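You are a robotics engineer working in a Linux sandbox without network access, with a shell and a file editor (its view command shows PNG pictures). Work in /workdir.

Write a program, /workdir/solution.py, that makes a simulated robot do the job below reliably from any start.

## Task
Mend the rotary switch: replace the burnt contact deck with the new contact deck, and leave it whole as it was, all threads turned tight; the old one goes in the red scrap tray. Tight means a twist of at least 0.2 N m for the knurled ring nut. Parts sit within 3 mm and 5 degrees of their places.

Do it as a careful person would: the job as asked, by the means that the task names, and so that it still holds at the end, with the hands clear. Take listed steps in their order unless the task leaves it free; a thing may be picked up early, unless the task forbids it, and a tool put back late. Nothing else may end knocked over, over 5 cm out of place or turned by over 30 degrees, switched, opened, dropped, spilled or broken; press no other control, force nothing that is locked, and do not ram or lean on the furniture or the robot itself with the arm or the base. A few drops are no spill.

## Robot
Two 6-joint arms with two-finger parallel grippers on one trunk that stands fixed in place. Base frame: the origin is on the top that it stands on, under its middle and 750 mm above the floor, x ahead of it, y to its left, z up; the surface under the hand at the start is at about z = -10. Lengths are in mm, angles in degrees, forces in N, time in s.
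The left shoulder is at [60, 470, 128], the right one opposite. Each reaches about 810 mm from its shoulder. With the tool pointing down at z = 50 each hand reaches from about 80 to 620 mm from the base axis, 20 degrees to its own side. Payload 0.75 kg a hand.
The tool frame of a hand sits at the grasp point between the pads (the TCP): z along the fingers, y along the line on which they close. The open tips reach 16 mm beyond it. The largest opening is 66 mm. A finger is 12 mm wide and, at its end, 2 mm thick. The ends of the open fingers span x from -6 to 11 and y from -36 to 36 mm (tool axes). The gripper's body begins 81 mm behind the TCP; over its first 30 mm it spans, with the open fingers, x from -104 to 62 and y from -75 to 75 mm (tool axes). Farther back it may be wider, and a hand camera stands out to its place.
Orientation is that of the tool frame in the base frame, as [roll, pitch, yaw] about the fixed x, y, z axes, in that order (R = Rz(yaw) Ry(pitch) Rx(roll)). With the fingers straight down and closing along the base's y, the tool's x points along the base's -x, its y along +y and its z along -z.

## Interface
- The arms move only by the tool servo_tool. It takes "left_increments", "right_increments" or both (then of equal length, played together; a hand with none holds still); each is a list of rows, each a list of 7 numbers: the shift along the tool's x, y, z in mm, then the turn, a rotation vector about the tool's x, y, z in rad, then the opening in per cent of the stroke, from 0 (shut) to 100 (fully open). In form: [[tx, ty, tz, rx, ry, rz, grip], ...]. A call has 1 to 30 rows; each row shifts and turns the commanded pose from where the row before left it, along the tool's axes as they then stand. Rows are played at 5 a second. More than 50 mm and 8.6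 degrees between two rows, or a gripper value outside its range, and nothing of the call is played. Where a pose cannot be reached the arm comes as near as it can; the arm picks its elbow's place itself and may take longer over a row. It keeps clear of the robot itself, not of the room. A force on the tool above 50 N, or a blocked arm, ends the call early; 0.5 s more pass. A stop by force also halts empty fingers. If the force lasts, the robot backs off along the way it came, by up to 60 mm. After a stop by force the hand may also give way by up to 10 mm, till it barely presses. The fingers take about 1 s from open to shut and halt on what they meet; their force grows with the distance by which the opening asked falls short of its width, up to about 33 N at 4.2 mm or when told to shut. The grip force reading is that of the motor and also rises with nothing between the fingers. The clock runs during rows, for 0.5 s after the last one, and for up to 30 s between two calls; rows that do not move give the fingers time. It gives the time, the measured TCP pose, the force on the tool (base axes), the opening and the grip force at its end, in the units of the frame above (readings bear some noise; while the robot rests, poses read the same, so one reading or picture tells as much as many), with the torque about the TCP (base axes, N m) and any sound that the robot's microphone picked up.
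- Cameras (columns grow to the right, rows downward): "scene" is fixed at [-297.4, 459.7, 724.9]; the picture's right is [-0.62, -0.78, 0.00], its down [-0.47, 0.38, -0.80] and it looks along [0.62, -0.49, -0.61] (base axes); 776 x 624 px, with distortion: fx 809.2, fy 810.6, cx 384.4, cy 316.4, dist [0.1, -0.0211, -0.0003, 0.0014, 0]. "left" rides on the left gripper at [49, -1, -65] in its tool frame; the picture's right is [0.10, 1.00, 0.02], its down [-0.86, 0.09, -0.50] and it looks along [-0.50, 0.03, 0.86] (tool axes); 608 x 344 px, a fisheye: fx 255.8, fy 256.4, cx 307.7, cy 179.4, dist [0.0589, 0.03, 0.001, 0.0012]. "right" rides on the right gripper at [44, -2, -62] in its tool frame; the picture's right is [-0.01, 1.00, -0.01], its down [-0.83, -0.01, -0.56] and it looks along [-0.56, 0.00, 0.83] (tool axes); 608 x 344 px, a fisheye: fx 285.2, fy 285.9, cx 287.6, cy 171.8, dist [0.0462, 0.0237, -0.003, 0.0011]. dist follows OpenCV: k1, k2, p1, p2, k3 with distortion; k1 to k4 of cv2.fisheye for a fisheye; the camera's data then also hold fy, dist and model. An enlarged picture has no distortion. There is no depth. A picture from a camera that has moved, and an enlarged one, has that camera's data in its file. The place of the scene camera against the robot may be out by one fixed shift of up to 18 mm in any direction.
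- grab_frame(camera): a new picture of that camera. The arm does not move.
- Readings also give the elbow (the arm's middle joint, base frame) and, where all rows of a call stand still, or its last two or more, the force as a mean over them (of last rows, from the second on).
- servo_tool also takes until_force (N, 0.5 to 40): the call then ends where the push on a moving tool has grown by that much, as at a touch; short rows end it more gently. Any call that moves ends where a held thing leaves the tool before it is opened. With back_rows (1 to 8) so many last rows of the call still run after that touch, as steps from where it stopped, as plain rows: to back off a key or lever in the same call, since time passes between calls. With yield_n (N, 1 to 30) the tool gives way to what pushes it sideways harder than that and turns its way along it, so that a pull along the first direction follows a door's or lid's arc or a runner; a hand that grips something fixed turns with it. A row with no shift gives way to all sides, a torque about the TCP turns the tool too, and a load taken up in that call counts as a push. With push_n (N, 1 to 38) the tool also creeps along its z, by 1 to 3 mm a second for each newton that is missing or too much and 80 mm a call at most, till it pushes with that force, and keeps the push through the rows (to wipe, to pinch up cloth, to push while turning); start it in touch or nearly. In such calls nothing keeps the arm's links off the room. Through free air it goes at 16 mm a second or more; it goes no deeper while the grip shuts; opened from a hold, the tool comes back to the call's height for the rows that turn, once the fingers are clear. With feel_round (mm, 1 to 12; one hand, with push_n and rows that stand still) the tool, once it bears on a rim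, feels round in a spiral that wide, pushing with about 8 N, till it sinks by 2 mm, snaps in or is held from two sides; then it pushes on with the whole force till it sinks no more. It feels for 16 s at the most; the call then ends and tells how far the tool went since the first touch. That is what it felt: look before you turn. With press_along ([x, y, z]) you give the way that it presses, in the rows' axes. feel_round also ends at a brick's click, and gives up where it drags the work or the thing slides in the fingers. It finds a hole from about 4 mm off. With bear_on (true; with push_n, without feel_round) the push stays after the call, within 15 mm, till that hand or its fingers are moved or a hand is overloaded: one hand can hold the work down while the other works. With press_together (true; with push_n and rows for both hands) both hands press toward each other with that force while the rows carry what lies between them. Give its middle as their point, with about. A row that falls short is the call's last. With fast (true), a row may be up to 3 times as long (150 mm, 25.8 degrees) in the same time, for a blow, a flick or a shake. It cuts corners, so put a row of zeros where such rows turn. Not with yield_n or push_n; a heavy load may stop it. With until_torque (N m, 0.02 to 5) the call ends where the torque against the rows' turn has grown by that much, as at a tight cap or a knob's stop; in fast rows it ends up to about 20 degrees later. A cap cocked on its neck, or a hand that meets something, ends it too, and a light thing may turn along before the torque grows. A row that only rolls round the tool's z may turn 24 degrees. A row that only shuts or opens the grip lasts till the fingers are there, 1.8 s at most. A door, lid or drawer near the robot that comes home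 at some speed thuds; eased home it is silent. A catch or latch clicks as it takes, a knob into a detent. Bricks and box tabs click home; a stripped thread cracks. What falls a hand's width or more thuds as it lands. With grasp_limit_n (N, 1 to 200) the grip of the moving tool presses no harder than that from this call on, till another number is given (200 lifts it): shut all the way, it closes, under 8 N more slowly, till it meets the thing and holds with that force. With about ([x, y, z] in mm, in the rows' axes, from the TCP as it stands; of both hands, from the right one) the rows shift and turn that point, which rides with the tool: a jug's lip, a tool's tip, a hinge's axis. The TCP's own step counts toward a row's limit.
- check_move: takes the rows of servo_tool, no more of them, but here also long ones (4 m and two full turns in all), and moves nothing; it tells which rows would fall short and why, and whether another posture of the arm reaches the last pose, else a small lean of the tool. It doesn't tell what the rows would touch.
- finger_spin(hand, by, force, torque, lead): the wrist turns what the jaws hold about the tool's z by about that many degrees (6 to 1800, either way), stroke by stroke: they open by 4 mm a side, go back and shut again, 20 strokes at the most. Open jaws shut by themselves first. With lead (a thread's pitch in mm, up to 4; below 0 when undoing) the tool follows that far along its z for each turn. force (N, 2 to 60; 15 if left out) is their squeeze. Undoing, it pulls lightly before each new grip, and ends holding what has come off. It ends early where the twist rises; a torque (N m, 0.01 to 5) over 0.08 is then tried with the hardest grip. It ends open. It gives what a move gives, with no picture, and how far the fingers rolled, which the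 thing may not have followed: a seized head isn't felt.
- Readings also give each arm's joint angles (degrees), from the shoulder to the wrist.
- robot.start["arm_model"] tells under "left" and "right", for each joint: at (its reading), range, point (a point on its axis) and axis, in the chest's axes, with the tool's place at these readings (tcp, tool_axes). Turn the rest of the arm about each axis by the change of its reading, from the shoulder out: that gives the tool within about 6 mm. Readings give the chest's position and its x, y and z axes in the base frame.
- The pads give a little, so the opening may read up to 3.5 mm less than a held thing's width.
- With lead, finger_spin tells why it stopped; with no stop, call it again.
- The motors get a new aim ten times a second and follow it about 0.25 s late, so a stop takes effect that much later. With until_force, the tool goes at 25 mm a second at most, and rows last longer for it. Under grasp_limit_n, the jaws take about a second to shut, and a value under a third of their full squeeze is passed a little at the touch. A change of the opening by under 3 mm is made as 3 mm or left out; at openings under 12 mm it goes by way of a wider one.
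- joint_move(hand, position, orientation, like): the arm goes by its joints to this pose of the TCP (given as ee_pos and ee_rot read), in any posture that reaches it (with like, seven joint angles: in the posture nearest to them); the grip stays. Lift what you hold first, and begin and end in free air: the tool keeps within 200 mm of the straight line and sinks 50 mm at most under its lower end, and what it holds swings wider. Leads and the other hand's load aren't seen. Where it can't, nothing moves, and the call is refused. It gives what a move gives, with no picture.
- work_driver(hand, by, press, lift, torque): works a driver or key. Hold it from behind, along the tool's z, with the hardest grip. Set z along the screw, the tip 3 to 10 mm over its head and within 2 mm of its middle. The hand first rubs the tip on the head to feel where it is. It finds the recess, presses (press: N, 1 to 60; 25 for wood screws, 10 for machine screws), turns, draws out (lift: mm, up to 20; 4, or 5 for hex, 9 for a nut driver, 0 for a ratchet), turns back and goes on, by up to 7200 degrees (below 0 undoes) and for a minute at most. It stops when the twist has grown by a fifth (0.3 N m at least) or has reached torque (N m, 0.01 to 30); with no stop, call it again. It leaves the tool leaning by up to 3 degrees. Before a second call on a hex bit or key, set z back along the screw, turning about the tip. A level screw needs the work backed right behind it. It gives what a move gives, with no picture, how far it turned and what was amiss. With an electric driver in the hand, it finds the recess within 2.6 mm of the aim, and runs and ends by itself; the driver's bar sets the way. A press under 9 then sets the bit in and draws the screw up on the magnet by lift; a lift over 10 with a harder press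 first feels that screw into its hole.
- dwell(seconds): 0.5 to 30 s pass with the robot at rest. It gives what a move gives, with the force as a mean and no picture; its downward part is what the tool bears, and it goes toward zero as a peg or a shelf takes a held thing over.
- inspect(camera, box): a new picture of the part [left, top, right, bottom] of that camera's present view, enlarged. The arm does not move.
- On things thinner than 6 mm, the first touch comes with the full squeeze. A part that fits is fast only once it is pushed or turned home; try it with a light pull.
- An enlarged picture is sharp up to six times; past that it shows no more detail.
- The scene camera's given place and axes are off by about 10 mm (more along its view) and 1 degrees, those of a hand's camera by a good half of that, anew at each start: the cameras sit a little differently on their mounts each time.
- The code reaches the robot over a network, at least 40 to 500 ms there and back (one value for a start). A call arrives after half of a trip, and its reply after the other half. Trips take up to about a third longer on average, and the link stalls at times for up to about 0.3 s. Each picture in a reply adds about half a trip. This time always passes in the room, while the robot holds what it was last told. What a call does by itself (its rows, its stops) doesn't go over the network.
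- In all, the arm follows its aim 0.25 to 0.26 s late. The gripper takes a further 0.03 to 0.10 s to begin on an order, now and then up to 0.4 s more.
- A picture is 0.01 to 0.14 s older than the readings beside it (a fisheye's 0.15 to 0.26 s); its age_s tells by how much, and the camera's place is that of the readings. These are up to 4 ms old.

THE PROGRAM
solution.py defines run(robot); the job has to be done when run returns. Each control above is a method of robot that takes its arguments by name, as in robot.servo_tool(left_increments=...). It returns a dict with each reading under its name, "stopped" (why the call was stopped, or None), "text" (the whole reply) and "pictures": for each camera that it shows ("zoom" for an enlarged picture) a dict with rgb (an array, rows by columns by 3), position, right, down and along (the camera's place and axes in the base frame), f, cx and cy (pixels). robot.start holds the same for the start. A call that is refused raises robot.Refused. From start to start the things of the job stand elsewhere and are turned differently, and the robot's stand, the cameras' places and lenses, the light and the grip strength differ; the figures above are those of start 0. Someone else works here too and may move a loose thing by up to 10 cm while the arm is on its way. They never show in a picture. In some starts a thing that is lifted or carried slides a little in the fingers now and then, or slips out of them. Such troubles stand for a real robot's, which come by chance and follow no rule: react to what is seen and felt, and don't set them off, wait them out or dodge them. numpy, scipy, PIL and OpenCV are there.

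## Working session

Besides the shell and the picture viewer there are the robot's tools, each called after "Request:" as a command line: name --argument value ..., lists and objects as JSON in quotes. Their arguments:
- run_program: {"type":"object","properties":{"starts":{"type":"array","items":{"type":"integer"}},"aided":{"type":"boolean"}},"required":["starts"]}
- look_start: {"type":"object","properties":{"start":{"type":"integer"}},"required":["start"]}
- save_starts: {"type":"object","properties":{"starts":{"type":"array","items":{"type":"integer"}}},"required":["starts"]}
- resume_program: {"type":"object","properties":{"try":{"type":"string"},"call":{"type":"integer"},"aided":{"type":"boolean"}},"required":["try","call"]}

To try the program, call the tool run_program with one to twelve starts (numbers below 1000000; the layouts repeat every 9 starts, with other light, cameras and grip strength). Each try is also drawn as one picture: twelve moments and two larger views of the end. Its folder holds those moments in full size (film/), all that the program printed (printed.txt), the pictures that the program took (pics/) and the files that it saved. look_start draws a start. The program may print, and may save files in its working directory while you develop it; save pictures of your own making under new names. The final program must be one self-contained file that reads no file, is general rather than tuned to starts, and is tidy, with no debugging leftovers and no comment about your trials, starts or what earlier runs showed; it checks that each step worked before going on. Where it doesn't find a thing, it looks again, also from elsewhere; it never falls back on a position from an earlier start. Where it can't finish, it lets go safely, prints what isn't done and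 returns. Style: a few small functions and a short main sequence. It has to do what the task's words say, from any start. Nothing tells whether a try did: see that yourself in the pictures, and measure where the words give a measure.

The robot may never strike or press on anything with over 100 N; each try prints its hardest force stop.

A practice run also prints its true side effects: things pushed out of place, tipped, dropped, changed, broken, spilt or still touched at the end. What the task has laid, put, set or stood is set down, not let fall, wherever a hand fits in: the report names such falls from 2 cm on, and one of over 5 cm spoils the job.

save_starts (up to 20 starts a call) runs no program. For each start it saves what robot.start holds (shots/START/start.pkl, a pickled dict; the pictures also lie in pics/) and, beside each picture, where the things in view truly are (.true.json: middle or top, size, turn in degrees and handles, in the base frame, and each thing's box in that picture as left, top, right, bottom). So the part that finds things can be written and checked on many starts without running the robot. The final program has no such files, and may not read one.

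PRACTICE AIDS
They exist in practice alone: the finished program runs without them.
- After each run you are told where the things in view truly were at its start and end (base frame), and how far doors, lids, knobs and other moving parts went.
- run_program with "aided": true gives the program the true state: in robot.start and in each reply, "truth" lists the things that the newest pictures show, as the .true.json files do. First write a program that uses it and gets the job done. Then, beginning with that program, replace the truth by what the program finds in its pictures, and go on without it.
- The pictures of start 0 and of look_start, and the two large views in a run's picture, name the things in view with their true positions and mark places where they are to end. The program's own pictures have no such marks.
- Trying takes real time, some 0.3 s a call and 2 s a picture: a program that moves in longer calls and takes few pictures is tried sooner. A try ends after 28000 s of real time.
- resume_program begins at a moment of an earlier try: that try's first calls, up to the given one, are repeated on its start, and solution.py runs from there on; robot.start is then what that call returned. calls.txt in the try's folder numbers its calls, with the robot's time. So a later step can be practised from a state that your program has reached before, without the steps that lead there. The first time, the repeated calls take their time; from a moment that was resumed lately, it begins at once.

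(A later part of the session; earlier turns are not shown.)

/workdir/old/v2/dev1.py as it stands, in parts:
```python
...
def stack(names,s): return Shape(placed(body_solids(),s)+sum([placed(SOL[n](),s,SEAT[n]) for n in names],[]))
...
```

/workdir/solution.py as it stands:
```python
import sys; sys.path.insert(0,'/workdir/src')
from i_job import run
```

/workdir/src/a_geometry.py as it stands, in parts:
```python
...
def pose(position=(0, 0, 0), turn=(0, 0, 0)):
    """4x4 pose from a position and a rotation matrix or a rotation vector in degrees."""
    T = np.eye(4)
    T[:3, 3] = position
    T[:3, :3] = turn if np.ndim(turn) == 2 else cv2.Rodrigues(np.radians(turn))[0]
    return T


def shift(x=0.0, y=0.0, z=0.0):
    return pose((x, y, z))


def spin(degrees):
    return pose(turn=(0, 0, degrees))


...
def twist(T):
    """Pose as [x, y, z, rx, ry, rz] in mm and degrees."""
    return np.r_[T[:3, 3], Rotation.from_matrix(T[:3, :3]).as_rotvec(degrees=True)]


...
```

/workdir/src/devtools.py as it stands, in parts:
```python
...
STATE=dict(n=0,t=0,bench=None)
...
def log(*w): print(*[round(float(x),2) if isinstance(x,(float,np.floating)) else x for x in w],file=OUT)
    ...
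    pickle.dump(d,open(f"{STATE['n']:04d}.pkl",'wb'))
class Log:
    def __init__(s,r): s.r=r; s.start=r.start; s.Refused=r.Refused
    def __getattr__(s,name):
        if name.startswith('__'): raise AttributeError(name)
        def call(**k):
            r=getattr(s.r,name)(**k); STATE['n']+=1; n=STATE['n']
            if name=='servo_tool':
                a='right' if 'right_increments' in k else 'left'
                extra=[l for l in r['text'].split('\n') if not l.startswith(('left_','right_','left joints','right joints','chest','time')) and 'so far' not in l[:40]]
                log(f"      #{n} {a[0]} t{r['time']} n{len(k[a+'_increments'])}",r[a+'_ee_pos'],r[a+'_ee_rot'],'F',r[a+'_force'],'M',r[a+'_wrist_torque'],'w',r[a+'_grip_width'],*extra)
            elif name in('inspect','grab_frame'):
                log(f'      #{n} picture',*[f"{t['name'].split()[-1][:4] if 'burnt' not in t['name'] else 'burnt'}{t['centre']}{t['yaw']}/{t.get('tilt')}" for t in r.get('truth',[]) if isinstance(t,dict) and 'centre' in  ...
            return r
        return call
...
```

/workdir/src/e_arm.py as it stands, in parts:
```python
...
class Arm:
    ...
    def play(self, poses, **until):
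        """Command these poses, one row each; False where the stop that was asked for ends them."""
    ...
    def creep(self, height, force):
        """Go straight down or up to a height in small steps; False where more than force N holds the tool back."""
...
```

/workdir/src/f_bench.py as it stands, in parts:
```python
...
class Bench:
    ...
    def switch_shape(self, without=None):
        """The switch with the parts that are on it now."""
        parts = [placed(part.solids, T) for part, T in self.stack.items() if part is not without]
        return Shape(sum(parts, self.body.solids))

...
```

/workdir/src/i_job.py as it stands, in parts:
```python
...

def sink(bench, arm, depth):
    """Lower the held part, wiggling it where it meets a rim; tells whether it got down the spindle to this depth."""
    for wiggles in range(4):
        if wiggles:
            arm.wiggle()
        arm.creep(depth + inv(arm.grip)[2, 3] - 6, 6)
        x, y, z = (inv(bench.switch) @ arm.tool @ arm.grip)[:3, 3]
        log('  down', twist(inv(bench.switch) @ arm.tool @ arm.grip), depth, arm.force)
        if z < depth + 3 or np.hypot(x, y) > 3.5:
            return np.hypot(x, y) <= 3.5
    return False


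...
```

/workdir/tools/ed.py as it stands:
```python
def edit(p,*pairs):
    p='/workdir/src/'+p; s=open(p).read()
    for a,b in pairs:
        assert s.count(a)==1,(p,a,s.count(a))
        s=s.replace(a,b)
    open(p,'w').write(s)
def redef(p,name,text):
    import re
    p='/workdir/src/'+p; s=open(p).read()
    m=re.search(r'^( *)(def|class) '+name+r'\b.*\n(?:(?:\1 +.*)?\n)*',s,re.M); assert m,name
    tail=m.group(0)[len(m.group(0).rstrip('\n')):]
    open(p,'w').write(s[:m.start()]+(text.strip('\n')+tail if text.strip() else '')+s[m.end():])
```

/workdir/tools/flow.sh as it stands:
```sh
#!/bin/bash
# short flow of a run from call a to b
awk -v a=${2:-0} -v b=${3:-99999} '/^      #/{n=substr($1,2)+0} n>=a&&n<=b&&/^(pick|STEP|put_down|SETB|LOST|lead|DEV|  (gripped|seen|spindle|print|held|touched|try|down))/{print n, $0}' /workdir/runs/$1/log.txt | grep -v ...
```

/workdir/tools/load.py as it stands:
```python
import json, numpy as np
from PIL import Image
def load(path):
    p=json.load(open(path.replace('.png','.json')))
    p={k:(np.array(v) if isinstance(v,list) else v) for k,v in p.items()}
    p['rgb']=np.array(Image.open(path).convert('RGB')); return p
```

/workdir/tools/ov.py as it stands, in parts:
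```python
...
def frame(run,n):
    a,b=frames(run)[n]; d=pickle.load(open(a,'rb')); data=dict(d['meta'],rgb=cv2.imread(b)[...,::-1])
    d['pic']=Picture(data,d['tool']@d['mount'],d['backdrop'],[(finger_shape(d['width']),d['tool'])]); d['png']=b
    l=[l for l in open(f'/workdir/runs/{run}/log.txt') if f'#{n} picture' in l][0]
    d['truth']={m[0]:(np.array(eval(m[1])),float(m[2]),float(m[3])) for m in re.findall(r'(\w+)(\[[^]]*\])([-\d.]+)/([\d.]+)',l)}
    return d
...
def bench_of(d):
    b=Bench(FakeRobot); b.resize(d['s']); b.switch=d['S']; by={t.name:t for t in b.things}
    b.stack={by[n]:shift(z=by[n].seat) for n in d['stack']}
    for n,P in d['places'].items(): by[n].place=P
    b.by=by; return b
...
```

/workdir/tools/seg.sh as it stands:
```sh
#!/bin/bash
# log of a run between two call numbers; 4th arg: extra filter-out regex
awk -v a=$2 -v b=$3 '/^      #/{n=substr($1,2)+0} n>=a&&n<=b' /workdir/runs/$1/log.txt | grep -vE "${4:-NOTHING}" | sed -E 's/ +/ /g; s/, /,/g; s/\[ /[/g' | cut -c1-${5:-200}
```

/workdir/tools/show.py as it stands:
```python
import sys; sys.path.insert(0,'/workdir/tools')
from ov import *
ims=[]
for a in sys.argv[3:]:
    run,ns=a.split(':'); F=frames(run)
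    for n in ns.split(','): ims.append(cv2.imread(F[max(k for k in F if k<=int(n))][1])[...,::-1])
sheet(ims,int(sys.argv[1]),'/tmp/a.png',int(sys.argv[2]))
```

```bash
cd /workdir && tools/flow.sh 031_start44 370 860 "gripped|touched"; grep -E "#(4[3-9].|5..) picture" runs/031_start44/log.txt | sed -E 's/plat.*//' | tr -s ' '
```

```text
371 seen scrap tray 0.79 [-0.6 -1.3 1.7 -1.8 -0.2 -0.2]
373 seen burnt deck 0.86 [0.5 -5.6 0.8 -0.0 0.3 0.5]
373 STEP put_on new deck
381 pick left new deck -0.0 0.0 0.29 [245.3 -35.4 0.0 -0.0 0.0 -114.1]
387 seen new deck 0.89 [5.8 5.2 1.2 -0.1 0.5 0.2]
390 seen new deck 0.87 [0.3 0.3 0.0 0.0 0.0 0.0]
400 held new deck 0.91 moved [1.6 0.1 -6.9 0.0 -0.5 -0.2] in tool [3.1 0.1 28.1] w 43.8
400 put_down left new deck [245.34 -35.4 0.0 -0.0 0.0 -114.1] 0.04
403 held new deck 0.93 moved [0. -0. 0. -0. -0.0 0.0] in tool [3.1 0.1 28.1] w 43.8
416 SETBACK the new deck has slid in the fingers
416 STEP put_on new deck
427 pick left new deck -0.0 0.0 0.29 [244.4 -33.3 1.4 -0.1 -0.3 -114.1 ]
433 seen new deck 0.88 [-0.7 -0.0 0.5 -0.3 0.6 -0.1]
436 seen new deck 0.87 [0.3 0.0 -0.3 0.0 0.1 0.1]
442 SETBACK stopped in row 5 (left hand): the held thing left the tool; the commanded pose is now the measured one
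442 STEP put_on new deck
442 LOST new deck [245.26 -35.0 42.1 -150.9 -97.7 -0.8 ]
448 lead new deck [245.26 -35.0 0. ] right 0.01
456 seen new deck 0.9 [-1.45 4.4 1.1 0.6 0.5 -115.0]
464 pick left new deck -0.0 0.0 0.29 [243.8 -30.6 1.1 0.6 0.5 -115.0]
470 seen new deck 0.88 [0.0 2.2 0.2 -0.1 -0.2 0.4]
475 seen new deck 0.12 [-46.6 5.6 -0.2 -0.1 -1. 118.1]
475 seen more (0,) 0.23 [206.2 -70.6 22.8] 90.01
475 seen more (20, 45) 0.25 [206.2 -70.6 22.8] 90.01
475 SETBACK the new deck is not where it was
475 STEP put_on new deck
481 lead new deck [245.77 -31.6 0. ] right 0.01
489 seen new deck 0.9 [49.97 -76.0 0.6 0.3 0.0 -113.4]
489 pick right new deck 180.0 0.0 0.11 [295.7 -107.6 0.6 0.3 0.0 -113.4]
494 seen new deck 0.9 [0.98 -0.1 -0.2 -0.3 0.6 -0.5 ]
499 seen new deck 0.89 [0.1 -0.2 -0.0 0.0 0.1 -0.1]
506 held new deck 0.91 moved [0.1 -0.1 -0.1 0.1 0.3 -0.5] in tool [2.7 0.1 19.0] w 43.6
506 put_down right new deck [168.02 44. 0.0 0.0 -0.1 -105.5] 0.13
511 held new deck 0.95 moved [-0.0 0.0 -0.0 0.0 -0.0 -0.0] in tool [2.7 0.0 19.0] w 43.6
536 pick left new deck -0.0 0.0 0.22 [168.7 44.8 0.1 0.2 0.1 -105.5]
542 seen new deck 0.86 [-0.3 -6.6 1.3 -0.2 0.2 -2.5]
545 seen new deck 0.87 [0.1 -0.1 -0.3 0.0 0.1 0.0]
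552 held new deck 0.89 moved [0.3 0.1 0.1 0.2 -0.2 0.1] in tool [0.7 0.1 17.6] w 43.8
557 held new deck 0.87 moved [-0.1 -0.0 0.1 -0.1 0.0 0.0] in tool [0.8 0.1 17.5] w 43.8
564 held new deck 0.87 moved [0.0 0. -0.0 0. -0.0 -0.0] in tool [0.8 0.1 17.5] w 43.8
569 try 0 [0. 0.] [0.57 0.3 84.5 -0.0 -0.0 -0.0]
590 down [1.24 0.1 49.3 -0.3 0.0 -0.1] 48.1 [-0.9 1.7 11.2]
600 spindle new deck 0.84 [-0.0 -0.3 1. 0.0 -0.1 -0.2]
600 STEP put_on scale plate
606 pick left scale plate -0.0 0.0 0.12 [308.6 307.4 2.1 -0.2 -0.6 -44.3]
612 seen scale plate 0.82 [-0. -1.3 -2.2 0.1 -0.8 -0.2]
612 print 0.08 2016
615 seen scale plate 0.8 [-0.88 0.0 -0.1 0.1 -0.0 0.0]
615 print 0.09 2016
625 held scale plate 0.99 moved [-0.0 -0.0 -0.1 -0.1 -0.1 -0.1] in tool [1.2 -0.0 15.8] w 52.8
630 held scale plate 0.9 moved [-0.07 0.0 0.2 -0.1 0.4 -0.0] in tool [1.3 0.0 15.6] w 52.8
634 held scale plate 0.88 moved [0.0 0.0 -0.0 -0.0 -0.0 -0.0] in tool [1.3 0.0 15.7 ] w 52.8
639 try 0 [0. 0.] [0.38 0.1 84.8 0.0 0.0 0.1]
643 down [1.72 0.0 83.7 0.0 -0.4 0.0] 62.9 [1.1 -4.4 15.4]
646 down [2.34 1.0 83.8 0.1 -0.9 -0.4] 62.9 [0. -0.4 15.3]
650 down [2.35 1.6 83.8 0.2 -1.2 -0.5 ] 62.9 [3.7 -4.3 17.6]
653 down [2.42 1.4 83.8 -0.0 -1.5 -1.4] 62.9 [1.6 2. 13.6]
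656 held scale plate 0.86 moved [-0.0 0. 0.0 0.0 0.1 0. ] in tool [1.3 0.0 15.6] w 52.8
657 try 1 [-0.66 0.6] [-0.3 0.5 84.7 -0.1 -0.1 -0.3]
659 down [0.29 1.2 83.6 -0.0 -0.3 -0.3] 62.9 [3.8 -5.8 12.6]
662 down [0.16 0.9 83.6 -0.1 -0.6 -0.3] 62.9 [3.8 -7.6 15. ]
665 down [0.36 1.5 83.7 -0.2 -0.8 -0.2] 62.9 [3. -4. 11.7]
668 down [0.27 1.5 83.8 -0.2 -1.2 -0.3] 62.9 [3.3 -4.3 14.7]
671 held scale plate 0.87 moved [-0. -0. 0. -0.0 0. 0.0] in tool [1.3 0.0 15.6] w 52.8
676 try 2 [0.11 -1.2] [0.8 -1.6 86.2 0.0 -0.0 0.1]
680 down [1.2 -2.02 83.8 0.0 -0.3 0.1] 62.9 [4.9 -8.5 15.4]
683 down [2.17 -0.0 83.7 0.4 -0.9 -0.0] 62.9 [5.4 -8.2 15.7]
686 down [2.21 1.5 83.8 0.5 -1.4 -0.5 ] 62.9 [5.2 -8.1 15. ]
689 down [2.25 1.7 83.9 0.6 -1.8 -1.2] 62.9 [4.3 -6.9 17.9]
692 held scale plate 0.88 moved [-0.0 0. 0.0 0.0 0.1 -0.0] in tool [1.3 0.0 15.6] w 52.8
697 try 3 [0.95 1.2] [0.3 0.8 84.7 -0.0 0.2 0.2]
702 down [1.52 1.5 83.7 0.0 0.1 0.3] 62.9 [4.6 -6. 19.3]
707 down [2.33 1.7 83.8 0.1 -0.5 0.2] 62.9 [-1.5 2.4 12.3]
712 down [2.33 1.7 83.9 0.0 -0.9 -0.2 ] 62.9 [-4.3 6.4 14.2]
716 down [2.34 1.7 83.9 -0.0 -1.3 -0.6] 62.9 [-0.5 2.6 14. ]
719 held scale plate 0.87 moved [-0.0 0. 0.0 0.0 0.1 0.0] in tool [1.4 0.0 15.5] w 52.8
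723 try 4 [-1.77 -0.3] [-2.3 -0.0 85.2 -0.0 0.1 0.0]
727 down [-2.05 0.6 83.7 0.0 0.0 -0.0] 62.9 [-2. 4.7 13. ]
732 down [0.32 1.7 83.7 -0.0 -0.6 0.1] 62.9 [-6.5 10.7 12.4]
736 down [0.28 1.7 83.8 0.1 -1.2 -0.0] 62.9 [0.5 1. 13.2]
739 down [0.33 1.7 83.8 -0.1 -1.4 -0.7 ] 62.9 [4. -5.2 16.2]
740 SETBACK the scale plate doesn't go onto the spindle
740 STEP put_on scale plate
745 put_down left scale plate [311.99 307.9 0.1 -0.2 0.0 -30.2] 0.27
749 held scale plate 0.99 moved [0.0 -0.0 -0.1 0.0 -0.4 0.0] in tool [1.3 -0.0 15.7] w 52.8
770 pick left scale plate -0.0 0.0 0.08 [309.6 308. 0.0 -0.3 -0.2 -29.9]
776 seen scale plate 0.8 [1.09 -0.3 -0.0 0.1 -1.0 -0.1]
776 print 0.08 2016
780 seen scale plate 0.8 [-0.49 0.2 -0.1 -0.0 -0.1 0.0]
780 print 0.09 2016
791 held scale plate 1.0 moved [-0.47 -0.0 -0.2 -0.0 -0.3 -0.1] in tool [0.8 -0.0 15.7] w 53.0
796 held scale plate 0.92 moved [-0.3 0.0 -2.3 -0.1 3.8 -0.0] in tool [1.1 -0. 18.1] w 53.0
803 held scale plate 0.89 moved [-0.0 -0. 0.0 0. 0.0 -0.0] in tool [1.1 -0.0 18.0] w 53.0
808 try 0 [0. 0.] [-0.83 -0.2 86.6 -0.0 0.2 0.0]
823 down [-0.53 -1.3 63.8 -0.2 -0. 0.0] 62.9 [1. -2.4 16.6]
833 spindle scale plate 0.77 [-0.1 -0.2 1. 0.0 -0.2 -0.0]
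833 print 0.09 2016
833 STEP screw_on ring nut
837 pick left ring nut 30.0 0.0 0.22 [171.1 142.1 -0.9 0.3 -0.5 -89.9]
843 seen ring nut 0.84 [-1.0 -1.1 -0.8 0.4 0.0 179.8]
846 seen ring nut 0.78 [-0.1 -0.0 0.6 -0.0 -0.0 179.9]
857 held ring nut 0.94 moved [0.0 0.2 0.1 -0.3 0.3 -0. ] in tool [0.9 0.1 16.8] w 26.8
 #433 picture deck[245.0, -34.0, 1.0]-114.0/0 
 #436 picture deck[245.0, -34.0, 1.0]-114.0/0 
 #456 picture deck[246.0, -33.0, 1.0]-115.0/0 
 #464 picture deck[246.0, -33.0, 1.0]-115.0/0 
 #470 picture deck[246.0, -33.0, 1.0]-115.0/0 
 #475 picture deck[298.0, -111.0, 1.0]-113.0/0 
 #489 picture deck[298.0, -111.0, 1.0]-113.0/0 
 #494 picture deck[298.0, -111.0, 1.0]-113.0/0 
 #499 picture deck[298.0, -111.0, 1.0]-113.0/0 
 #506 picture deck[299.0, -110.0, 20.0]-113.0/0 
 #511 picture deck[168.0, 43.0, 50.0]-105.0/2 
 #536 picture deck[163.0, 45.0, 1.0]-109.0/0 
 #542 picture deck[163.0, 45.0, 1.0]-109.0/0 
 #545 picture deck[163.0, 45.0, 1.0]-109.0/0 
 #552 picture deck[163.0, 44.0, 21.0]-109.0/0 
 #557 picture deck[291.0, 85.0, 109.0]-87.0/1 
 #564 picture deck[291.0, 85.0, 97.0]-87.0/0 
 #598 picture deck[292.0, 83.0, 49.0]-87.0/0 
```

```bash
cd /workdir && cat > tools/downs.py <<'E'
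import re,glob,sys,numpy as np
np.set_printoptions(precision=2,suppress=True,linewidth=200)
R={}
for pat in sys.argv[1:]:
  for f in sorted(glob.glob(f'/workdir/runs/{pat}_*/log.txt')):
    for l in open(f):
        if l.startswith('STEP'): part=l.split()[-1]
        v=[float(x) for x in re.findall(r'-?\d+\.?\d*',l)]
        if l.startswith('  try'):
            if v[0]==0: cur=[]; R.setdefault(part,[]).append((f.split('/')[-2],cur))
            cur.append([v[3:5]])
        if l.startswith('  down'): cur[-1].append(v[:2])
for p,L in R.items():
    n=[sum(len(t)-1 for t in c) for _,c in L]; ends=np.array([c[-1][-1] for _,c in L if len(c[-1])>1])
    print(p,'downs',n,'end mean',ends.mean(0),'sd',ends.std(0))
    for r,c in L:
        if sum(len(t)-1 for t in c)>2: print('   ',r,' | '.join(' '.join(f'({x:.1f},{y:.1f})' for x,y in t) for t in c)[:260])
E
python tools/downs.py 025 028 029 030 031
```

```text
deck downs [1, 1, 2, 1, 1, 1, 1, 1, 1, 1, 1, 1, 1, 1, 1, 1, 1, 1, 1, 1, 1, 1, 1, 1, 1, 1, 1, 1] end mean [0.79 0.45] sd [0.7 0.4]
plate downs [1, 1, 1, 1, 1, 2, 1, 1, 1, 1, 1, 6, 1, 1, 1, 1, 6, 1, 1, 1, 1, 1, 1, 2, 1, 1, 1, 20, 1] end mean [ 0.31 -0.16] sd [0.66 0.69]
    029_start28 (-0.1,0.2) (0.6,0.8) (2.2,1.0) (2.2,1.0) (2.2,1.3) | (-0.9,0.5) (-1.6,0.0) (0.9,-0.7)
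    029_start33 (0.4,-0.2) (1.1,0.6) (1.3,1.4) (1.8,2.2) (1.9,2.2) | (-0.2,0.5) (-0.9,-0.5) (-0.8,-0.7)
    031_start44 (0.4,0.1) (1.7,0.1) (2.3,1.1) (2.4,1.6) (2.4,1.4) | (-0.3,0.5) (0.3,1.2) (0.2,0.9) (0.4,1.6) (0.3,1.6) | (0.8,-1.6) (1.2,-2.0) (2.2,-0.1) (2.2,1.6) (2.2,1.7) | (0.3,0.8) (1.5,1.6) (2.3,1.8) (2.3,1.7) (2.3,1.7) | (-2.3,-0.0) (-2.0,0.7) (0.3,1.7) (0.3,1.8) (0.3,
nut downs [1, 1, 1, 1, 1, 2, 1, 1, 1, 1, 1, 1, 2, 1, 1, 1, 1, 1, 5, 1, 1, 6, 1, 2, 1, 2, 1, 1] end mean [-0.03  0.11] sd [0.87 0.65]
    029_start35 (-0.0,-0.6) (0.1,-1.2) (1.9,-0.5) (1.8,-0.1) (1.9,0.3) | (-1.4,-0.3) (-1.2,-0.3)
    029_start38 (-1.1,-0.3) (-2.0,0.4) (-1.5,-0.5) (-2.2,-1.3) (-2.3,-1.5) | (-0.8,1.0) (-0.1,1.7) (1.3,-0.5)
knob downs [1, 1, 3, 3, 2, 1, 1, 2, 2, 1, 2, 7, 2, 1, 2, 1, 1, 3, 2, 4, 2, 6, 2, 3, 1, 2, 3, 2] end mean [ 0.1  -0.03] sd [0.53 0.82]
    025_start21 (1.2,-0.7) (0.7,-1.4) (-0.7,-0.8) (-0.5,-1.0)
    025_start22 (0.5,0.4) (0.6,0.6) (-0.1,-0.3) (-0.2,-0.4)
    029_start28 (-0.7,0.0) (0.1,0.8) (1.7,1.1) (4.8,2.3) | (-0.6,0.9) (-0.4,0.7) (1.8,1.6) (4.6,2.3) | (0.4,-1.1) (0.8,-0.9)
    029_start34 (-0.3,-0.5) (-0.5,-0.6) (-0.5,-0.9) (-0.3,-1.2)
    029_start36 (-0.5,-0.0) (-0.5,0.7) (2.6,1.7) (4.7,3.0) | (0.3,-0.8) (0.3,-0.8)
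    029_start38 (-0.4,-0.3) (-1.2,-0.2) (-1.0,-0.7) (-1.3,-2.2) (-0.2,-3.4) | (-0.8,0.2) (-1.1,-0.3) (-0.0,-0.2)
    030_start42 (-0.0,0.8) (-0.2,0.8) (-0.8,1.1) (-0.6,0.7)
    031_start43 (0.9,-0.2) (1.2,-0.7) (0.0,-0.4) (-0.3,-1.0)
```

```bash
cd /workdir && python - <<'E'
import sys; sys.path.insert(0,'tools')
from ed import *
redef('i_job.py','sink','''
def sink(bench, arm, aim, depth):
    """Lower the held part, wiggling it towards the aim where it meets a rim; tells whether it got down to this depth."""
    for wiggles_left in (3, 2, 1, 0):
        arm.creep(depth + inv(arm.grip)[2, 3] - 6, 6)
        x, y, z = (inv(bench.switch) @ arm.tool @ arm.grip)[:3, 3]
        log('  down', twist(inv(bench.switch) @ arm.tool @ arm.grip), depth, arm.force)
        if z < depth + 3 or np.hypot(x, y) > 3.5:
            return np.hypot(x, y) <= 3.5
        if wiggles_left:
            arm.wiggle(bench.switch[:3, :2] @ (aim - (x, y)) * 1.8)
    return False
''')
edit('i_job.py',("sink(bench, arm, depth):\n            return","sink(bench, arm, aside, depth):\n            return"))
redef('e_arm.py','wiggle','''
    def wiggle(self, drift):
        """Rock the hand a little about its wrist as it drifts sideways, so that a hole which bears on a rim slips over it."""
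        wrist, T = pose(self.wrist), pose(drift) @ self.command
        leans = [(*spin(60 * i)[:2, 0] * min(1, (i + 1) / 6), 1.5 * np.sin(1.7 * i)) for i in range(13)]
        self.play([T @ wrist @ pose(turn=lean) @ inv(wrist) for lean in leans] + [T])
''')
edit('devtools.py',("            r=getattr(s.r,name)(**k); STATE","            if name=='servo_tool': sabotage(k)\n            r=getattr(s.r,name)(**k); STATE"),
("class Log:","""DROP=dict(p=0,left=0,rng=None,parts=None)
def sabotage(k):
    b=STATE['bench']
    if not DROP['left'] or b is None: return
    side='right' if 'right_increments' in k else 'left'; arm=b.arms[side=='right']; rows=k[side+'_increments']
    if arm.load is None or arm.load in b.stack or arm.opening>0 or (DROP['parts'] and arm.load.name not in DROP['parts']): return
    way=sum(np.linalg.norm(r[:3]) for r in rows)
    if way>15 and DROP['rng'].random()<DROP['p']:
        i=DROP['rng'].integers(len(rows)); DROP['left']-=1; log('DEV drop',arm.load.name,i,len(rows))
        for r in rows[i:]: r[6]=min(100,(arm.span+9)/0.66)
        if len(rows)<30: rows.append([0,0,0,0,0,0,rows[-1][6]])
class Log:"""))
E
cat > tools/dev_drop.py <<'E'
import sys; sys.path.insert(0,'/workdir/src')
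import i_job, devtools, numpy as np
def run(robot):
    devtools.DROP.update(p=0.16,left=6,rng=np.random.default_rng(int(abs(sum(robot.start['left_ee_pos']))*100)+0),parts=None)
    i_job.run(robot)
E
cp tools/dev_drop.py solution.py
```

```text
(no output)
```

Request:
run_program --starts '[45,46,47,48,49,50]' --aided true

```text
start 45: the program ran to its end; ended at 458 s after 360 calls; force stops 0; side effects: none; picture: runs/032_start45/film.png
truly, at the start (base frame, mm): new contact deck middle [193.0, -26.0, -2.0], turned -24.0 degrees; scale plate middle [300.0, 106.0, 60.0], turned -82.0 degrees; knurled ring nut middle [300.0, 106.0, 71.0], turned -3.0 degrees; pointer knob middle [301.0, 106.0, 90.0], turned -82.0 degrees; burnt contact deck middle [300.0, 106.0, 48.0], turned -82.0 degrees; red scrap tray top [287.0, -186.0, -6.0], turned -86.0 degrees; switch leaflet middle [494.0, 223.0, 114.0], turned -85.0 degrees; red scrap tray middle [287.0, -186.0, 1.0], turned -86.0 degrees
truly, at the end (base frame, mm): 
Stopped: the switch doesn't look as it should. Not done: take_off scale plate, scrap burnt deck, put_on new deck, put_on scale plate, screw_on ring nut, put_on knob

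start 46: the program ran to its end; ended at 1378 s after 954 calls; force stops 0; side effects: none; picture: runs/032_start46/film.png
truly, at the start (base frame, mm): new contact deck middle [185.0, -53.0, 2.0], turned -48.0 degrees; scale plate middle [296.0, 90.0, 61.0], turned -84.0 degrees; knurled ring nut middle [296.0, 90.0, 72.0], turned -5.0 degrees; pointer knob middle [297.0, 90.0, 90.0], turned -84.0 degrees; burnt contact deck middle [296.0, 90.0, 50.0], turned -84.0 degrees; red scrap tray top [277.0, -198.0, -2.0], turned -100.0 degrees; red scrap tray middle [277.0, -198.0, 6.0], turned -100.0 degrees; switch leaflet middle [552.0, 61.0, 122.0], turned -89.0 degrees
truly, at the end (base frame, mm): new contact deck middle [296.0, 89.0, 50.0], turned -85.0 degrees; scale plate middle [296.0, 90.0, 61.0], turned -84.0 degrees; knurled ring nut middle [121.0, 38.0, -1.0], turned 127.0 degrees; pointer knob middle [289.0, 229.0, 7.0], turned -136.0 degrees; burnt contact deck middle [276.0, -200.0, 5.0], turned 170.0 degrees; red scrap tray top [277.0, -198.0, -2.0], turned -100.0 degrees; red scrap tray middle [277.0, -198.0, 6.0], turned -100.0 degrees; switch leaflet middle [552.0, 61.0, 122.0], turned -89.0 degrees
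Stopped: the ring nut has slid in the fingers. Not done: screw_on ring nut, put_on knob

start 47: the program ran to its end; ended at 1755 s after 1099 calls; force stops 2, the hardest at 69 N; side effects: wr burnt was dropped, not set down; picture: runs/032_start47/film.png
truly, at the start (base frame, mm): new contact deck middle [242.0, -172.0, -1.0], turned -74.0 degrees; scale plate middle [307.0, -19.0, 60.0], turned -104.0 degrees; knurled ring nut middle [307.0, -19.0, 70.0], turned -162.0 degrees; pointer knob middle [308.0, -19.0, 89.0], turned -104.0 degrees; burnt contact deck middle [307.0, -19.0, 48.0], turned -104.0 degrees; red scrap tray top [246.0, -361.0, -5.0], turned -79.0 degrees; red scrap tray middle [246.0, -361.0, 2.0], turned -79.0 degrees
truly, at the end (base frame, mm): new contact deck middle [242.0, -172.0, -1.0], turned -74.0 degrees; scale plate middle [151.0, -112.0, -5.0], turned -107.0 degrees; knurled ring nut middle [380.0, -291.0, -4.0], turned 89.0 degrees; pointer knob middle [346.0, -216.0, 4.0], turned -60.0 degrees; burnt contact deck middle [327.0, -361.0, -1.0], turned -157.0 degrees; red scrap tray top [246.0, -361.0, -5.0], turned -79.0 degrees; red scrap tray middle [246.0, -361.0, 2.0], turned -79.0 degrees; switch leaflet middle [533.0, 47.0, 132.0], turned -95.0 degrees
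Stopped: the burnt deck calls for another grasp. Not done: scrap burnt deck, put_on new deck, put_on scale plate, screw_on ring nut, put_on knob

start 48: the program ran to its end; ended at 481 s after 370 calls; force stops 0; side effects: none; picture: runs/032_start48/film.png
truly, at the start (base frame, mm): new contact deck middle [114.0, -14.0, 5.0], turned -70.0 degrees; scale plate middle [305.0, 25.0, 65.0], turned -102.0 degrees; knurled ring nut middle [305.0, 25.0, 75.0], turned 155.0 degrees; pointer knob middle [306.0, 25.0, 94.0], turned -102.0 degrees; burnt contact deck middle [305.0, 25.0, 54.0], turned -102.0 degrees; red scrap tray top [335.0, -136.0, 2.0], turned -99.0 degrees; red scrap tray middle [335.0, -136.0, 10.0], turned -99.0 degrees; switch leaflet middle [592.0, 64.0, 121.0], turned -100.0 degrees
truly, at the end (base frame, mm): new contact deck middle [114.0, -14.0, 5.0], turned -70.0 degrees; scale plate middle [304.0, 25.0, 65.0], turned -102.0 degrees; knurled ring nut middle [323.0, 210.0, 3.0], turned 165.0 degrees; pointer knob middle [258.0, 147.0, 7.0], turned 49.0 degrees; burnt contact deck middle [305.0, 25.0, 54.0], turned -102.0 degrees; red scrap tray top [335.0, -136.0, 2.0], turned -99.0 degrees; red scrap tray middle [335.0, -136.0, 10.0], turned -99.0 degrees; switch leaflet middle [592.0, 64.0, 121.0], turned -100.0 degrees
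Stopped: the switch doesn't look as it should. Not done: take_off scale plate, scrap burnt deck, put_on new deck, put_on scale plate, screw_on ring nut, put_on knob

start 49: the program ran to its end; ended at 1590 s after 1188 calls; force stops 0; side effects: none; picture: runs/032_start49/film.png
truly, at the start (base frame, mm): new contact deck middle [176.0, -25.0, 2.0], turned -53.0 degrees; scale plate middle [240.0, 93.0, 66.0], turned -76.0 degrees; knurled ring nut middle [240.0, 93.0, 77.0], turned 163.0 degrees; pointer knob middle [240.0, 94.0, 97.0], turned -76.0 degrees; burnt contact deck middle [240.0, 93.0, 54.0], turned -76.0 degrees; red scrap tray top [369.0, -160.0, -2.0], turned -91.0 degrees; switch leaflet middle [440.0, 226.0, 132.0], turned -71.0 degrees; red scrap tray middle [369.0, -160.0, 5.0], turned -91.0 degrees
truly, at the end (base frame, mm): new contact deck middle [239.0, 94.0, 54.0], turned -77.0 degrees; scale plate middle [239.0, 94.0, 66.0], turned -76.0 degrees; knurled ring nut middle [240.0, 93.0, 76.0], turned -62.0 degrees; pointer knob middle [237.0, 240.0, 4.0], turned 13.0 degrees; burnt contact deck middle [365.0, -171.0, 6.0], turned 177.0 degrees; red scrap tray top [369.0, -160.0, -2.0], turned -91.0 degrees; switch leaflet middle [440.0, 226.0, 132.0], turned -71.0 degrees; red scrap tray middle [369.0, -160.0, 5.0], turned -91.0 degrees
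Stopped: the knob calls for another grasp. Not done: put_on knob

start 50: the program ran to its end; ended at 1251 s after 869 calls; force stops 0; side effects: none; picture: runs/032_start50/film.png
truly, at the start (base frame, mm): new contact deck middle [133.0, -4.0, 2.0], turned -87.0 degrees; scale plate middle [298.0, 71.0, 64.0], turned -86.0 degrees; knurled ring nut middle [298.0, 71.0, 75.0], turned -127.0 degrees; pointer knob middle [298.0, 71.0, 94.0], turned -86.0 degrees; burnt contact deck middle [298.0, 71.0, 52.0], turned -86.0 degrees; red scrap tray top [392.0, -260.0, -2.0], turned -68.0 degrees; switch leaflet middle [498.0, 184.0, 132.0], turned -69.0 degrees; red scrap tray middle [392.0, -260.0, 5.0], turned -68.0 degrees
truly, at the end (base frame, mm): new contact deck middle [297.0, 71.0, 52.0], turned -86.0 degrees; scale plate middle [298.0, 71.0, 64.0], turned -87.0 degrees; knurled ring nut middle [298.0, 71.0, 74.0], turned -53.0 degrees; pointer knob middle [298.0, 71.0, 94.0], turned -86.0 degrees; burnt contact deck middle [388.0, -258.0, 6.0], turned -160.0 degrees; red scrap tray top [392.0, -260.0, -2.0], turned -68.0 degrees; red scrap tray middle [392.0, -260.0, 5.0], turned -68.0 degrees; switch leaflet middle [504.0, 182.0, 132.0], turned -70.0 degrees
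```

```bash
cd /workdir && tools/flow.sh 032_start45 95 360 "gripped|touched|held" | awk '!s[$2 $3 $4 $5]++ || /seen|spindle|lead|pick/' | head -40; grep -E "  switch" runs/032_start45/log.txt | tail -12 | head -4; grep picture runs/032_start45/log.txt | tail -1; echo; tools/flow.sh 032_start48 95 370 "gripped|touched|held" | awk '!s[$2 $3 $4 $5]++ || /seen|spindle|lead|pick/' | head -40;  grep -E "  switch" runs/032_start48/log.txt | tail -12 | head -4; python tools/show.py 2 500 032_start45:360 032_start48:370
```

```text
95 STEP take_off knob
95 pick left knob 90.0 0.0 0.48 [302.9 106.6 84.9 0. 0. -82.1]
118 put_down left knob [251.36 236.5 0.0 -0.2 -0.0 -134.7] 0.18
137 STEP take_off ring nut
195 spindle ring nut 0.64 [-0.3 -0.7 7.3 -0.0 -0.0 -0.0]
195 spindle ring nut 0.64 [-0.3 -0.7 7.3 -0.0 -0.0 -0.0]
195 pick left ring nut 30.0 0.0 0.18 [302.1 106.8 81.3 -0.0 0.0 -82.2 ]
223 put_down left ring nut [168. 140. 0. -0.01 0. -90. ] 0.01
224 DEV drop ring nut 3 6
225 SETBACK the ring nut has slipped from the fingers
225 LOST ring nut [170.45 138.0 148.8 -89.7 -155.2 -1.5 ]
231 lead ring nut [170.45 138.0 0. ] left 0.29
237 seen ring nut 0.75 [36.2 -28.0 -2.8 0.0 -0.0 89.8]
237 seen more (0,) 0.77 [206.7 110. -2.8] 0.06
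237 STEP take_off scale plate
237 pick left scale plate -0.0 0.0 0.19 [302.9 106.6 65.2 0. 0. -82.1]
258 DEV drop scale plate 0 6
259 SETBACK the scale plate has slipped from the fingers
259 LOST scale plate [303.45 103.9 119.8 -117.9 -135.1 -0.1]
271 SETBACK the switch doesn't look as it should
351 STEP stand_down
  switch 0.84 [-0.1   0.42  0.36  0.02 -0.07 -0.07]
  switch 0.9 [ 0.02  0.27 -0.02  0.59  0.31  0.02]
  switch 0.89 [-0.14  0.35 -0.09  0.02  0.09 -0.03]
  switch 0.16 [ 25.83  71.2  -11.64  14.61  -0.57  -2.01]
      #351 picture

95 STEP take_off knob
95 pick left knob 90.0 0.0 0.37 [297.3 15.9 83.3 -0. -0. -103.0]
117 put_down left knob [275.47 164.6 0.0 0.4 0.1 -135.2 ] 0.36
119 DEV drop knob 3 7
120 SETBACK the knob has slipped from the fingers
120 LOST knob [276.54 161.6 57.8 69.0 165.6 -0.6]
126 lead knob [276.54 161.6 0. ] left 0.13
132 seen knob 0.39 [-28.5 -23.5 -0.0 0.1 -0.0 -131.3]
132 seen more (0,) 0.77 [258.9 148.1 11.0] 107.37
132 STEP take_off ring nut
199 spindle ring nut 0.98 [0.9 -0.4 6.0 0.0 0.1 -0. ]
199 pick left ring nut 30.0 0.0 0.18 [296.7 15.1 78.7 0.2 0.0 -103.0]
226 put_down left ring nut [324. 200. 0. -0.01 0.0 -105. ] 0.01
244 STEP take_off scale plate
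244 pick left scale plate -0.0 0.0 0.3 [297.39 15.9 64.0 -0. -0. -103.0]
269 put_down left scale plate [156. 164. 0.01 0.0 -0.0 -74.5] 0.02
269 DEV drop scale plate 1 4
270 SETBACK the scale plate has slipped from the fingers
270 LOST scale plate [298.13 12.9 150.9 141. 111.7 -0.2]
281 SETBACK the switch doesn't look as it should
361 STEP stand_down
  switch 0.85 [ 0.38  0.22  0.57  0.2  -0.27  0.16]
  switch 0.85 [-0.17 -0.58 -0.73 -0.17  0.78 -0.02]
  switch 0.86 [ 0.23 -0.08  0.24  0.14 -0.05  0.22]
  switch 0.12 [-0.66 67.84  1.16  3.78  0.61 -0.08]
```

View /tmp/a.png

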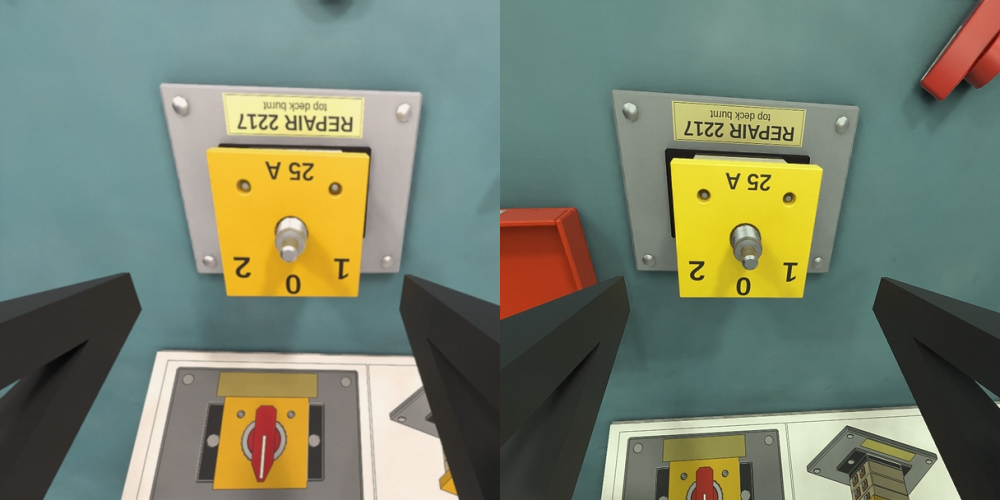

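```bash
cd /workdir && python - <<'E'
import sys; sys.path.insert(0,'/workdir/tools')
from ov import *
for run,n in (('032_start45',271),('032_start48',281)):
    d=frame(run,n); b=bench_of(d); s,T=fit(d['pic'],b.switch_shape(),b.switch,(5,5,5,1.5,1.5,2)); print(s,twist(inv(b.switch)@T))
    b.stack[b.plate]=shift(z=b.plate.seat); s,T=fit(d['pic'],b.switch_shape(),b.switch,(5,5,5,1.5,1.5,2)); print(s,twist(inv(b.switch)@T))
E
tools/flow.sh 032_start46 95 760 "gripped|touched|print|down \[|try|held (knob|burnt|new|scale)" | cut -c1-110 | grep -vE "seen [a-z ]+ 0\.[89]"
```

```text
0.5199115044247787 [ 2.2   0.37 -6.08 -0.31 -1.23  0.12]
0.8667601683029453 [ 2.19  0.36 -5.91 -0.52 -1.24  0.09]
0.6065573770491803 [-1.26  2.88 -6.69  0.54  0.15 -0.45]
0.8766140602582496 [-0.98  2.77 -5.74  0.16 -0.04 -0.44]
95 STEP take_off knob
95 pick left knob 90.0 0.0 0.48 [291.8 86.2 81.9 0. 0. -84.2]
117 put_down left knob [287.43 224.6 0.0 0.1 0.0 -135.0] 0.08
136 STEP take_off ring nut
192 spindle ring nut 0.61 [-0.4 -0.6 6.6 0.1 -0.0 -0.1]
192 spindle ring nut 0.61 [-0.4 -0.6 6.6 0.1 -0.0 -0.1]
192 pick left ring nut 30.0 0.0 0.18 [291.1 86.5 78.0 0.1 -0.1 -84.3]
215 held ring nut 0.91 moved [1.1 0.6 -2.8 -0.1 0.4 0. ] in tool [0.0 0.0 18.7] w 24.7
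215 put_down left ring nut [168.01 140. 0.0 0.0 -0.0 -90. ] 0.08
216 DEV drop ring nut 2 6
217 SETBACK the ring nut has slipped from the fingers
217 STEP take_off ring nut
217 LOST ring nut [170.2 139.43 146.5 -90.0 -155.7 -1.2]
223 lead ring nut [170.2 139.43 0. ] left 0.24
229 seen ring nut 0.47 [98.4 -30.8 0.5 -0.0 -0.0 90. ]
229 seen more (0,) 0.65 [243.2 91.9 13.7] 89.56
229 pick right ring nut 90.0 118.0 7.32 [243.2 91.9 13.7 -70.2 66.8 -67.3]
237 seen ring nut 0.55 [-30.4 0.3 7.7 -0.0 -8.1 0.0]
237 seen more (0,) 0.57 [249.4 122.7 13.5] 89.58
237 seen more (20, 45) 0.59 [249.4 122.7 13.5] 89.58
242 seen ring nut 0.56 [-1.4 2.8 1.1 0.0 -2.0 0.0]
242 seen more (0,) 0.59 [250.5 124.4 10.4] 89.14
242 seen more (20, 45) 0.61 [250.5 124.4 10.4] 89.14
242 SETBACK the ring nut calls for another grasp
242 STEP take_off ring nut
248 pick left ring nut -90.0 118.0 11.27 [250.5 124.4 10.4 -67.7 69.8 -70.6]
256 seen ring nut 0.36 [-3.0 -0.1 -10.1 -2.7 2.4 -89.9]
256 seen more (0,) 0.38 [240.5 134.1 10.3] 90.78
256 seen more (20, 45) 0.43 [246.0 131.6 11.5] 109.63
256 SETBACK the ring nut is not where it was
256 STEP take_off ring nut
270 spindle ring nut 0.2 [-0.19 0.2 25.8 -0.0 -0.0 -0.0]
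270 spindle ring nut 0.2 [-0.19 0.2 25.8 -0.0 -0.0 -0.0]
270 lead ring nut [291.86 86.2 0. ] left 0.29
274 seen ring nut 0.38 [20.8 -4.1 -0.4 -0.0 0.0 -90.2]
274 seen more (0,) 0.58 [326.2 39.5 13.4] 90.47
274 seen more (20, 45) 0.63 [311.7 88.1 16.3] 136.58
301 lead ring nut [116. 28. 0.] right 0.33
306 seen ring nut 0.76 [7.6 0.1 -4.5 0.0 0.1 90. ]
306 STEP take_off scale plate
306 pick left scale plate -0.0 0.0 0.19 [291.8 86.2 62.9 0. 0. -84.2]
334 put_down left scale plate [168.02 140.0 0.1 0.3 -0.2 -76.4] 0.35
353 STEP scrap burnt deck
353 pick left burnt deck -0.0 0.0 0.19 [291.8 86.2 48.1 0. 0. -84.2]
377 put_down left burnt deck [192.06 32. 0.1 0.3 -0.3 -90.3] 0.46
377 DEV drop burnt deck 2 3
378 SETBACK the burnt deck has slipped from the fingers
378 STEP scrap burnt deck
378 LOST burnt deck [292.03 85.8 148.2 -120.7 -132.8 -0.2]
391 spindle burnt deck 0.69 [0.2 -0.5 1.9 0.3 -0.0 0.0]
391 pick left burnt deck -0.0 0.0 0.19 [291.2 85.9 50.0 0.3 -0.2 -84.1]
415 put_down left burnt deck [192.03 32. 0.0 0.1 -0.1 -89.9] 0.22
432 pick right burnt deck 180.0 0.0 0.14 [192.0 33.1 1.9 0.2 -0.2 -89.7 ]
440 seen burnt deck 0.69 [-0.3 0.9 -1.9 -0.0 0.0 -0.5]
440 seen more (0,) 0.71 [193.0 33.5 -0.0] 0.24
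443 seen burnt deck 0.74 [0.7 0.6 -0.0 -0.0 -0.0 -0.0]
443 seen more (0,) 0.76 [193.6 32.8 -0.0] 0.14
462 put_down right burnt deck [271.95 -201.1 4. 0. 0. 170.0] 0.0
479 seen scrap tray 0.72 [0.0 0.4 -0.4 0.0 -0.0 -0.0]
481 STEP put_on new deck
489 pick left new deck -0.0 0.0 0.2 [178.27 -54.5 -0.1 -0.1 -0.1 -49.5]
516 DEV drop new deck 1 3
517 SETBACK the new deck has slipped from the fingers
517 STEP put_on new deck
517 LOST new deck [291.78 82.6 117.8 120.6 132.9 -0.7]
531 spindle new deck 0.82 [0.4 -0.0 1.2 -0.0 -0.0 -1.2]
537 spindle new deck 0.82 [0.4 -0.0 1.3 -0.1 -0.0 -1.2]
537 STEP put_on scale plate
543 pick left scale plate -0.0 0.0 0.08 [168.9 138.8 0.5 -0.1 -0.2 -75.2]
552 seen scale plate 0.77 [1.0 0.3 -0.7 -0.0 1.9 0.1]
598 spindle scale plate 0.77 [0.0 -0.0 0.2 0.4 0.0 -0.4]
598 STEP screw_on ring nut
602 pick left ring nut 180.0 0.0 0.2 [123.63 28.1 -4.5 0.0 0.1 90. ]
608 seen ring nut 0.77 [-1.0 6.8 1.2 0.0 -0.1 0.2]
608 SETBACK the ring nut calls for another grasp
608 STEP screw_on ring nut
620 pick left ring nut 150.0 0.0 0.35 [116.7 27.0 -3.2 0.2 0.0 90.2]
626 seen ring nut 0.77 [1.1 0.8 0.1 0.4 -0.2 -90.4]
630 seen ring nut 0.76 [-1.3 -0.6 0.0 0.2 -0.7 -0.4]
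640 DEV drop ring nut 3 4
641 SETBACK the ring nut has slipped from the fingers
641 STEP screw_on ring nut
641 LOST ring nut [115.06 24.7 35.9 -155.1 -89.0 0.1]
647 lead ring nut [115.06 24.7 0. ] right 0.32
655 seen ring nut 0.75 [6.9 3.8 -4.1 0.0 0.1 90.2]
663 pick left ring nut -150.0 0.0 0.27 [122.0 28.5 -4.1 0.0 0.1 90.2]
669 seen ring nut 0.78 [-0.8 6.5 1.1 0.3 -0.2 -89.6]
669 SETBACK the ring nut calls for another grasp
669 STEP screw_on ring nut
681 pick left ring nut 150.0 0.0 0.34 [115.5 27.6 -2.9 0.3 -0.1 90.5]
687 seen ring nut 0.76 [0.6 0.5 0.0 0.0 -0.2 -0.1 ]
690 seen ring nut 0.75 [-1.1 -0.2 -0.2 0.1 -0.3 -0.2]
703 held ring nut 0.74 moved [-1.4 0.8 -0.6 0.2 0.1 0. ] in tool [0.5 0.0 21.0] w 26.5
703 put_down left ring nut [115.53 27.6 -2.9 0.3 -0.1 90.5] 0.31
706 held ring nut 0.75 moved [0.0 -0.0 0.1 0.1 -0.1 -0. ] in tool [0.6 -0. 20.8] w 26.5
719 SETBACK the ring nut has slid in the fingers
719 STEP screw_on ring nut
730 pick left ring nut 150.0 0.0 0.34 [115.6 26.3 -3.3 -0.0 0.1 90.5]
736 seen ring nut 0.78 [2.4 0.2 0.2 -0.6 -0.1 179.7]
740 seen ring nut 0.76 [-1.2 -0.4 -0.3 0.1 -0.7 -0.1]
750 DEV drop ring nut 0 4
751 SETBACK the ring nut has slipped from the fingers
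751 STEP screw_on ring nut
751 LOST ring nut [113.72 25.3 34.0 -156.1 -88.8 -0.5]
757 lead ring nut [113.72 25.3 0. ] right 0.32
```

```bash
cd /workdir && grep -E "#(229|237|242|256|274|690|703|706) picture" runs/032_start46/log.txt | grep -oE "#[0-9]+|nut\S+ \S+ \S+" | tr '\n' ' '; echo; tools/seg.sh 032_start46 690 703 "glide" 170 | cut -c1-150;  python tools/show.py 3 608 032_start46:229,237,274,306,690,703
```

```text
#229 nut[124.0, 32.0, -1.0]107.0/180 #237 nut[124.0, 32.0, -1.0]107.0/180 #242 nut[124.0, 32.0, -1.0]107.0/180 #256 nut[124.0, 32.0, -1.0]107.0/180 #274 nut[124.0, 32.0, -1.0]107.0/180 #690 nut[123.0, 33.0, -1.0]109.0/180 #703 nut[121.0, 33.0, 13.0]111.0/180 #706 nut[123.0, 36.0, 23.0]110.0/179 
 #690 picture deck[296.0,89.0,50.0]-85.0/0 plat[296.0,90.0,61.0]-84.0/0 nut[123.0,33.0,-1.0]109.0/180 knob[289.0,229.0,7.0]-136.0/0 burnt[276.0,-200.0
 seen ring nut 0.75 [-1.11 -0.24 -0.21 0.14 -0.35 -0.22]
 #691 l t1005.6 n2 [115.4,26.7,29.3] [-179.1,3.5,64.5] F [-2.3,14.9,-0.5] M [-0.36,-0.16,-0.02] w 54.6
 #692 l t1006.7 n1 [115.5,26.6,28.4] [-179.0,3.4,64.5] F [-3.1,15.2,-0.2] M [-0.4,-0.15,0.05] w 40.6
 #693 l t1008.1 n3 [115.4,26.0,15.0] [-179.0,3.5,64.5] F [1.8,-2.8,16.4] M [0.95,0.22,-0.1] w 40.8
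 #694 l t1009.3 n2 [115.5,26.0,15.3] [-179.4,4.0,64.2] F [1.4,-6.0,8.9] M [0.42,0.16,-0.05] w 41.0
 #695 l t1010.5 n2 [115.5,25.9,15.0] [-179.0,3.4,64.3] F [-1.7,17.8,5.0] M [-0.18,0.11,-0.02] w 41.0
 #696 l t1011.6 n2 [115.5,25.9,15.0] [-179.1,3.5,64.4] F [2.5,-7.0,11.7] M [0.86,0.16,-0.13] w 41.0
 #697 l t1012.7 n2 [115.5,26.0,15.2] [-179.2,3.8,64.2] F [2.6,-8.1,12.0] M [0.86,0.13,-0.16] w 41.0
 #698 l t1013.9 n2 [115.5,26.0,15.2] [-179.3,4.0,64.1] F [-1.1,5.3,13.6] M [0.15,0.09,-0.21] w 41.1
 #699 l t1014.8 n1 [115.5,26.0,15.2] [-179.3,4.0,64.1] F [-0.8,5.7,15.6] M [0.46,0.16,-0.16] w 41.1
 creep [114.8 25.26 17.43] [-0.8 5.7 15.6] 6.3
 #700 l t1015.9 n1 [113.0,26.8,15.1] [-178.9,3.9,64.4] F [-2.0,5.4,17.8] M [0.78,0.22,0.0] w 26.5
 gripped 26.5 26.66 [0.23 2.26 4.42 -0.28 0.2 0.04]
 #701 l t1017.4 n4 [113.9,26.3,27.8] [-178.9,3.5,64.8] F [-0.5,2.3,-9.4] M [-0.35,-0.14,0.0] w 26.5
 #703 picture deck[296.0,89.0,50.0]-85.0/0 plat[296.0,90.0,61.0]-84.0/0 nut[121.0,33.0,13.0]111.0/180 knob[289.0,229.0,7.0]-136.0/0 burnt[276.0,-200.0
 held ring nut 0.74 moved [-1.48 0.82 -0.63 0.26 0.17 0. ] in tool [0.54 0.03 21.04] w 26.5
put_down left ring nut [115.53 27.68 -2.96 0.32 -0.14 90.53] 0.31
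```

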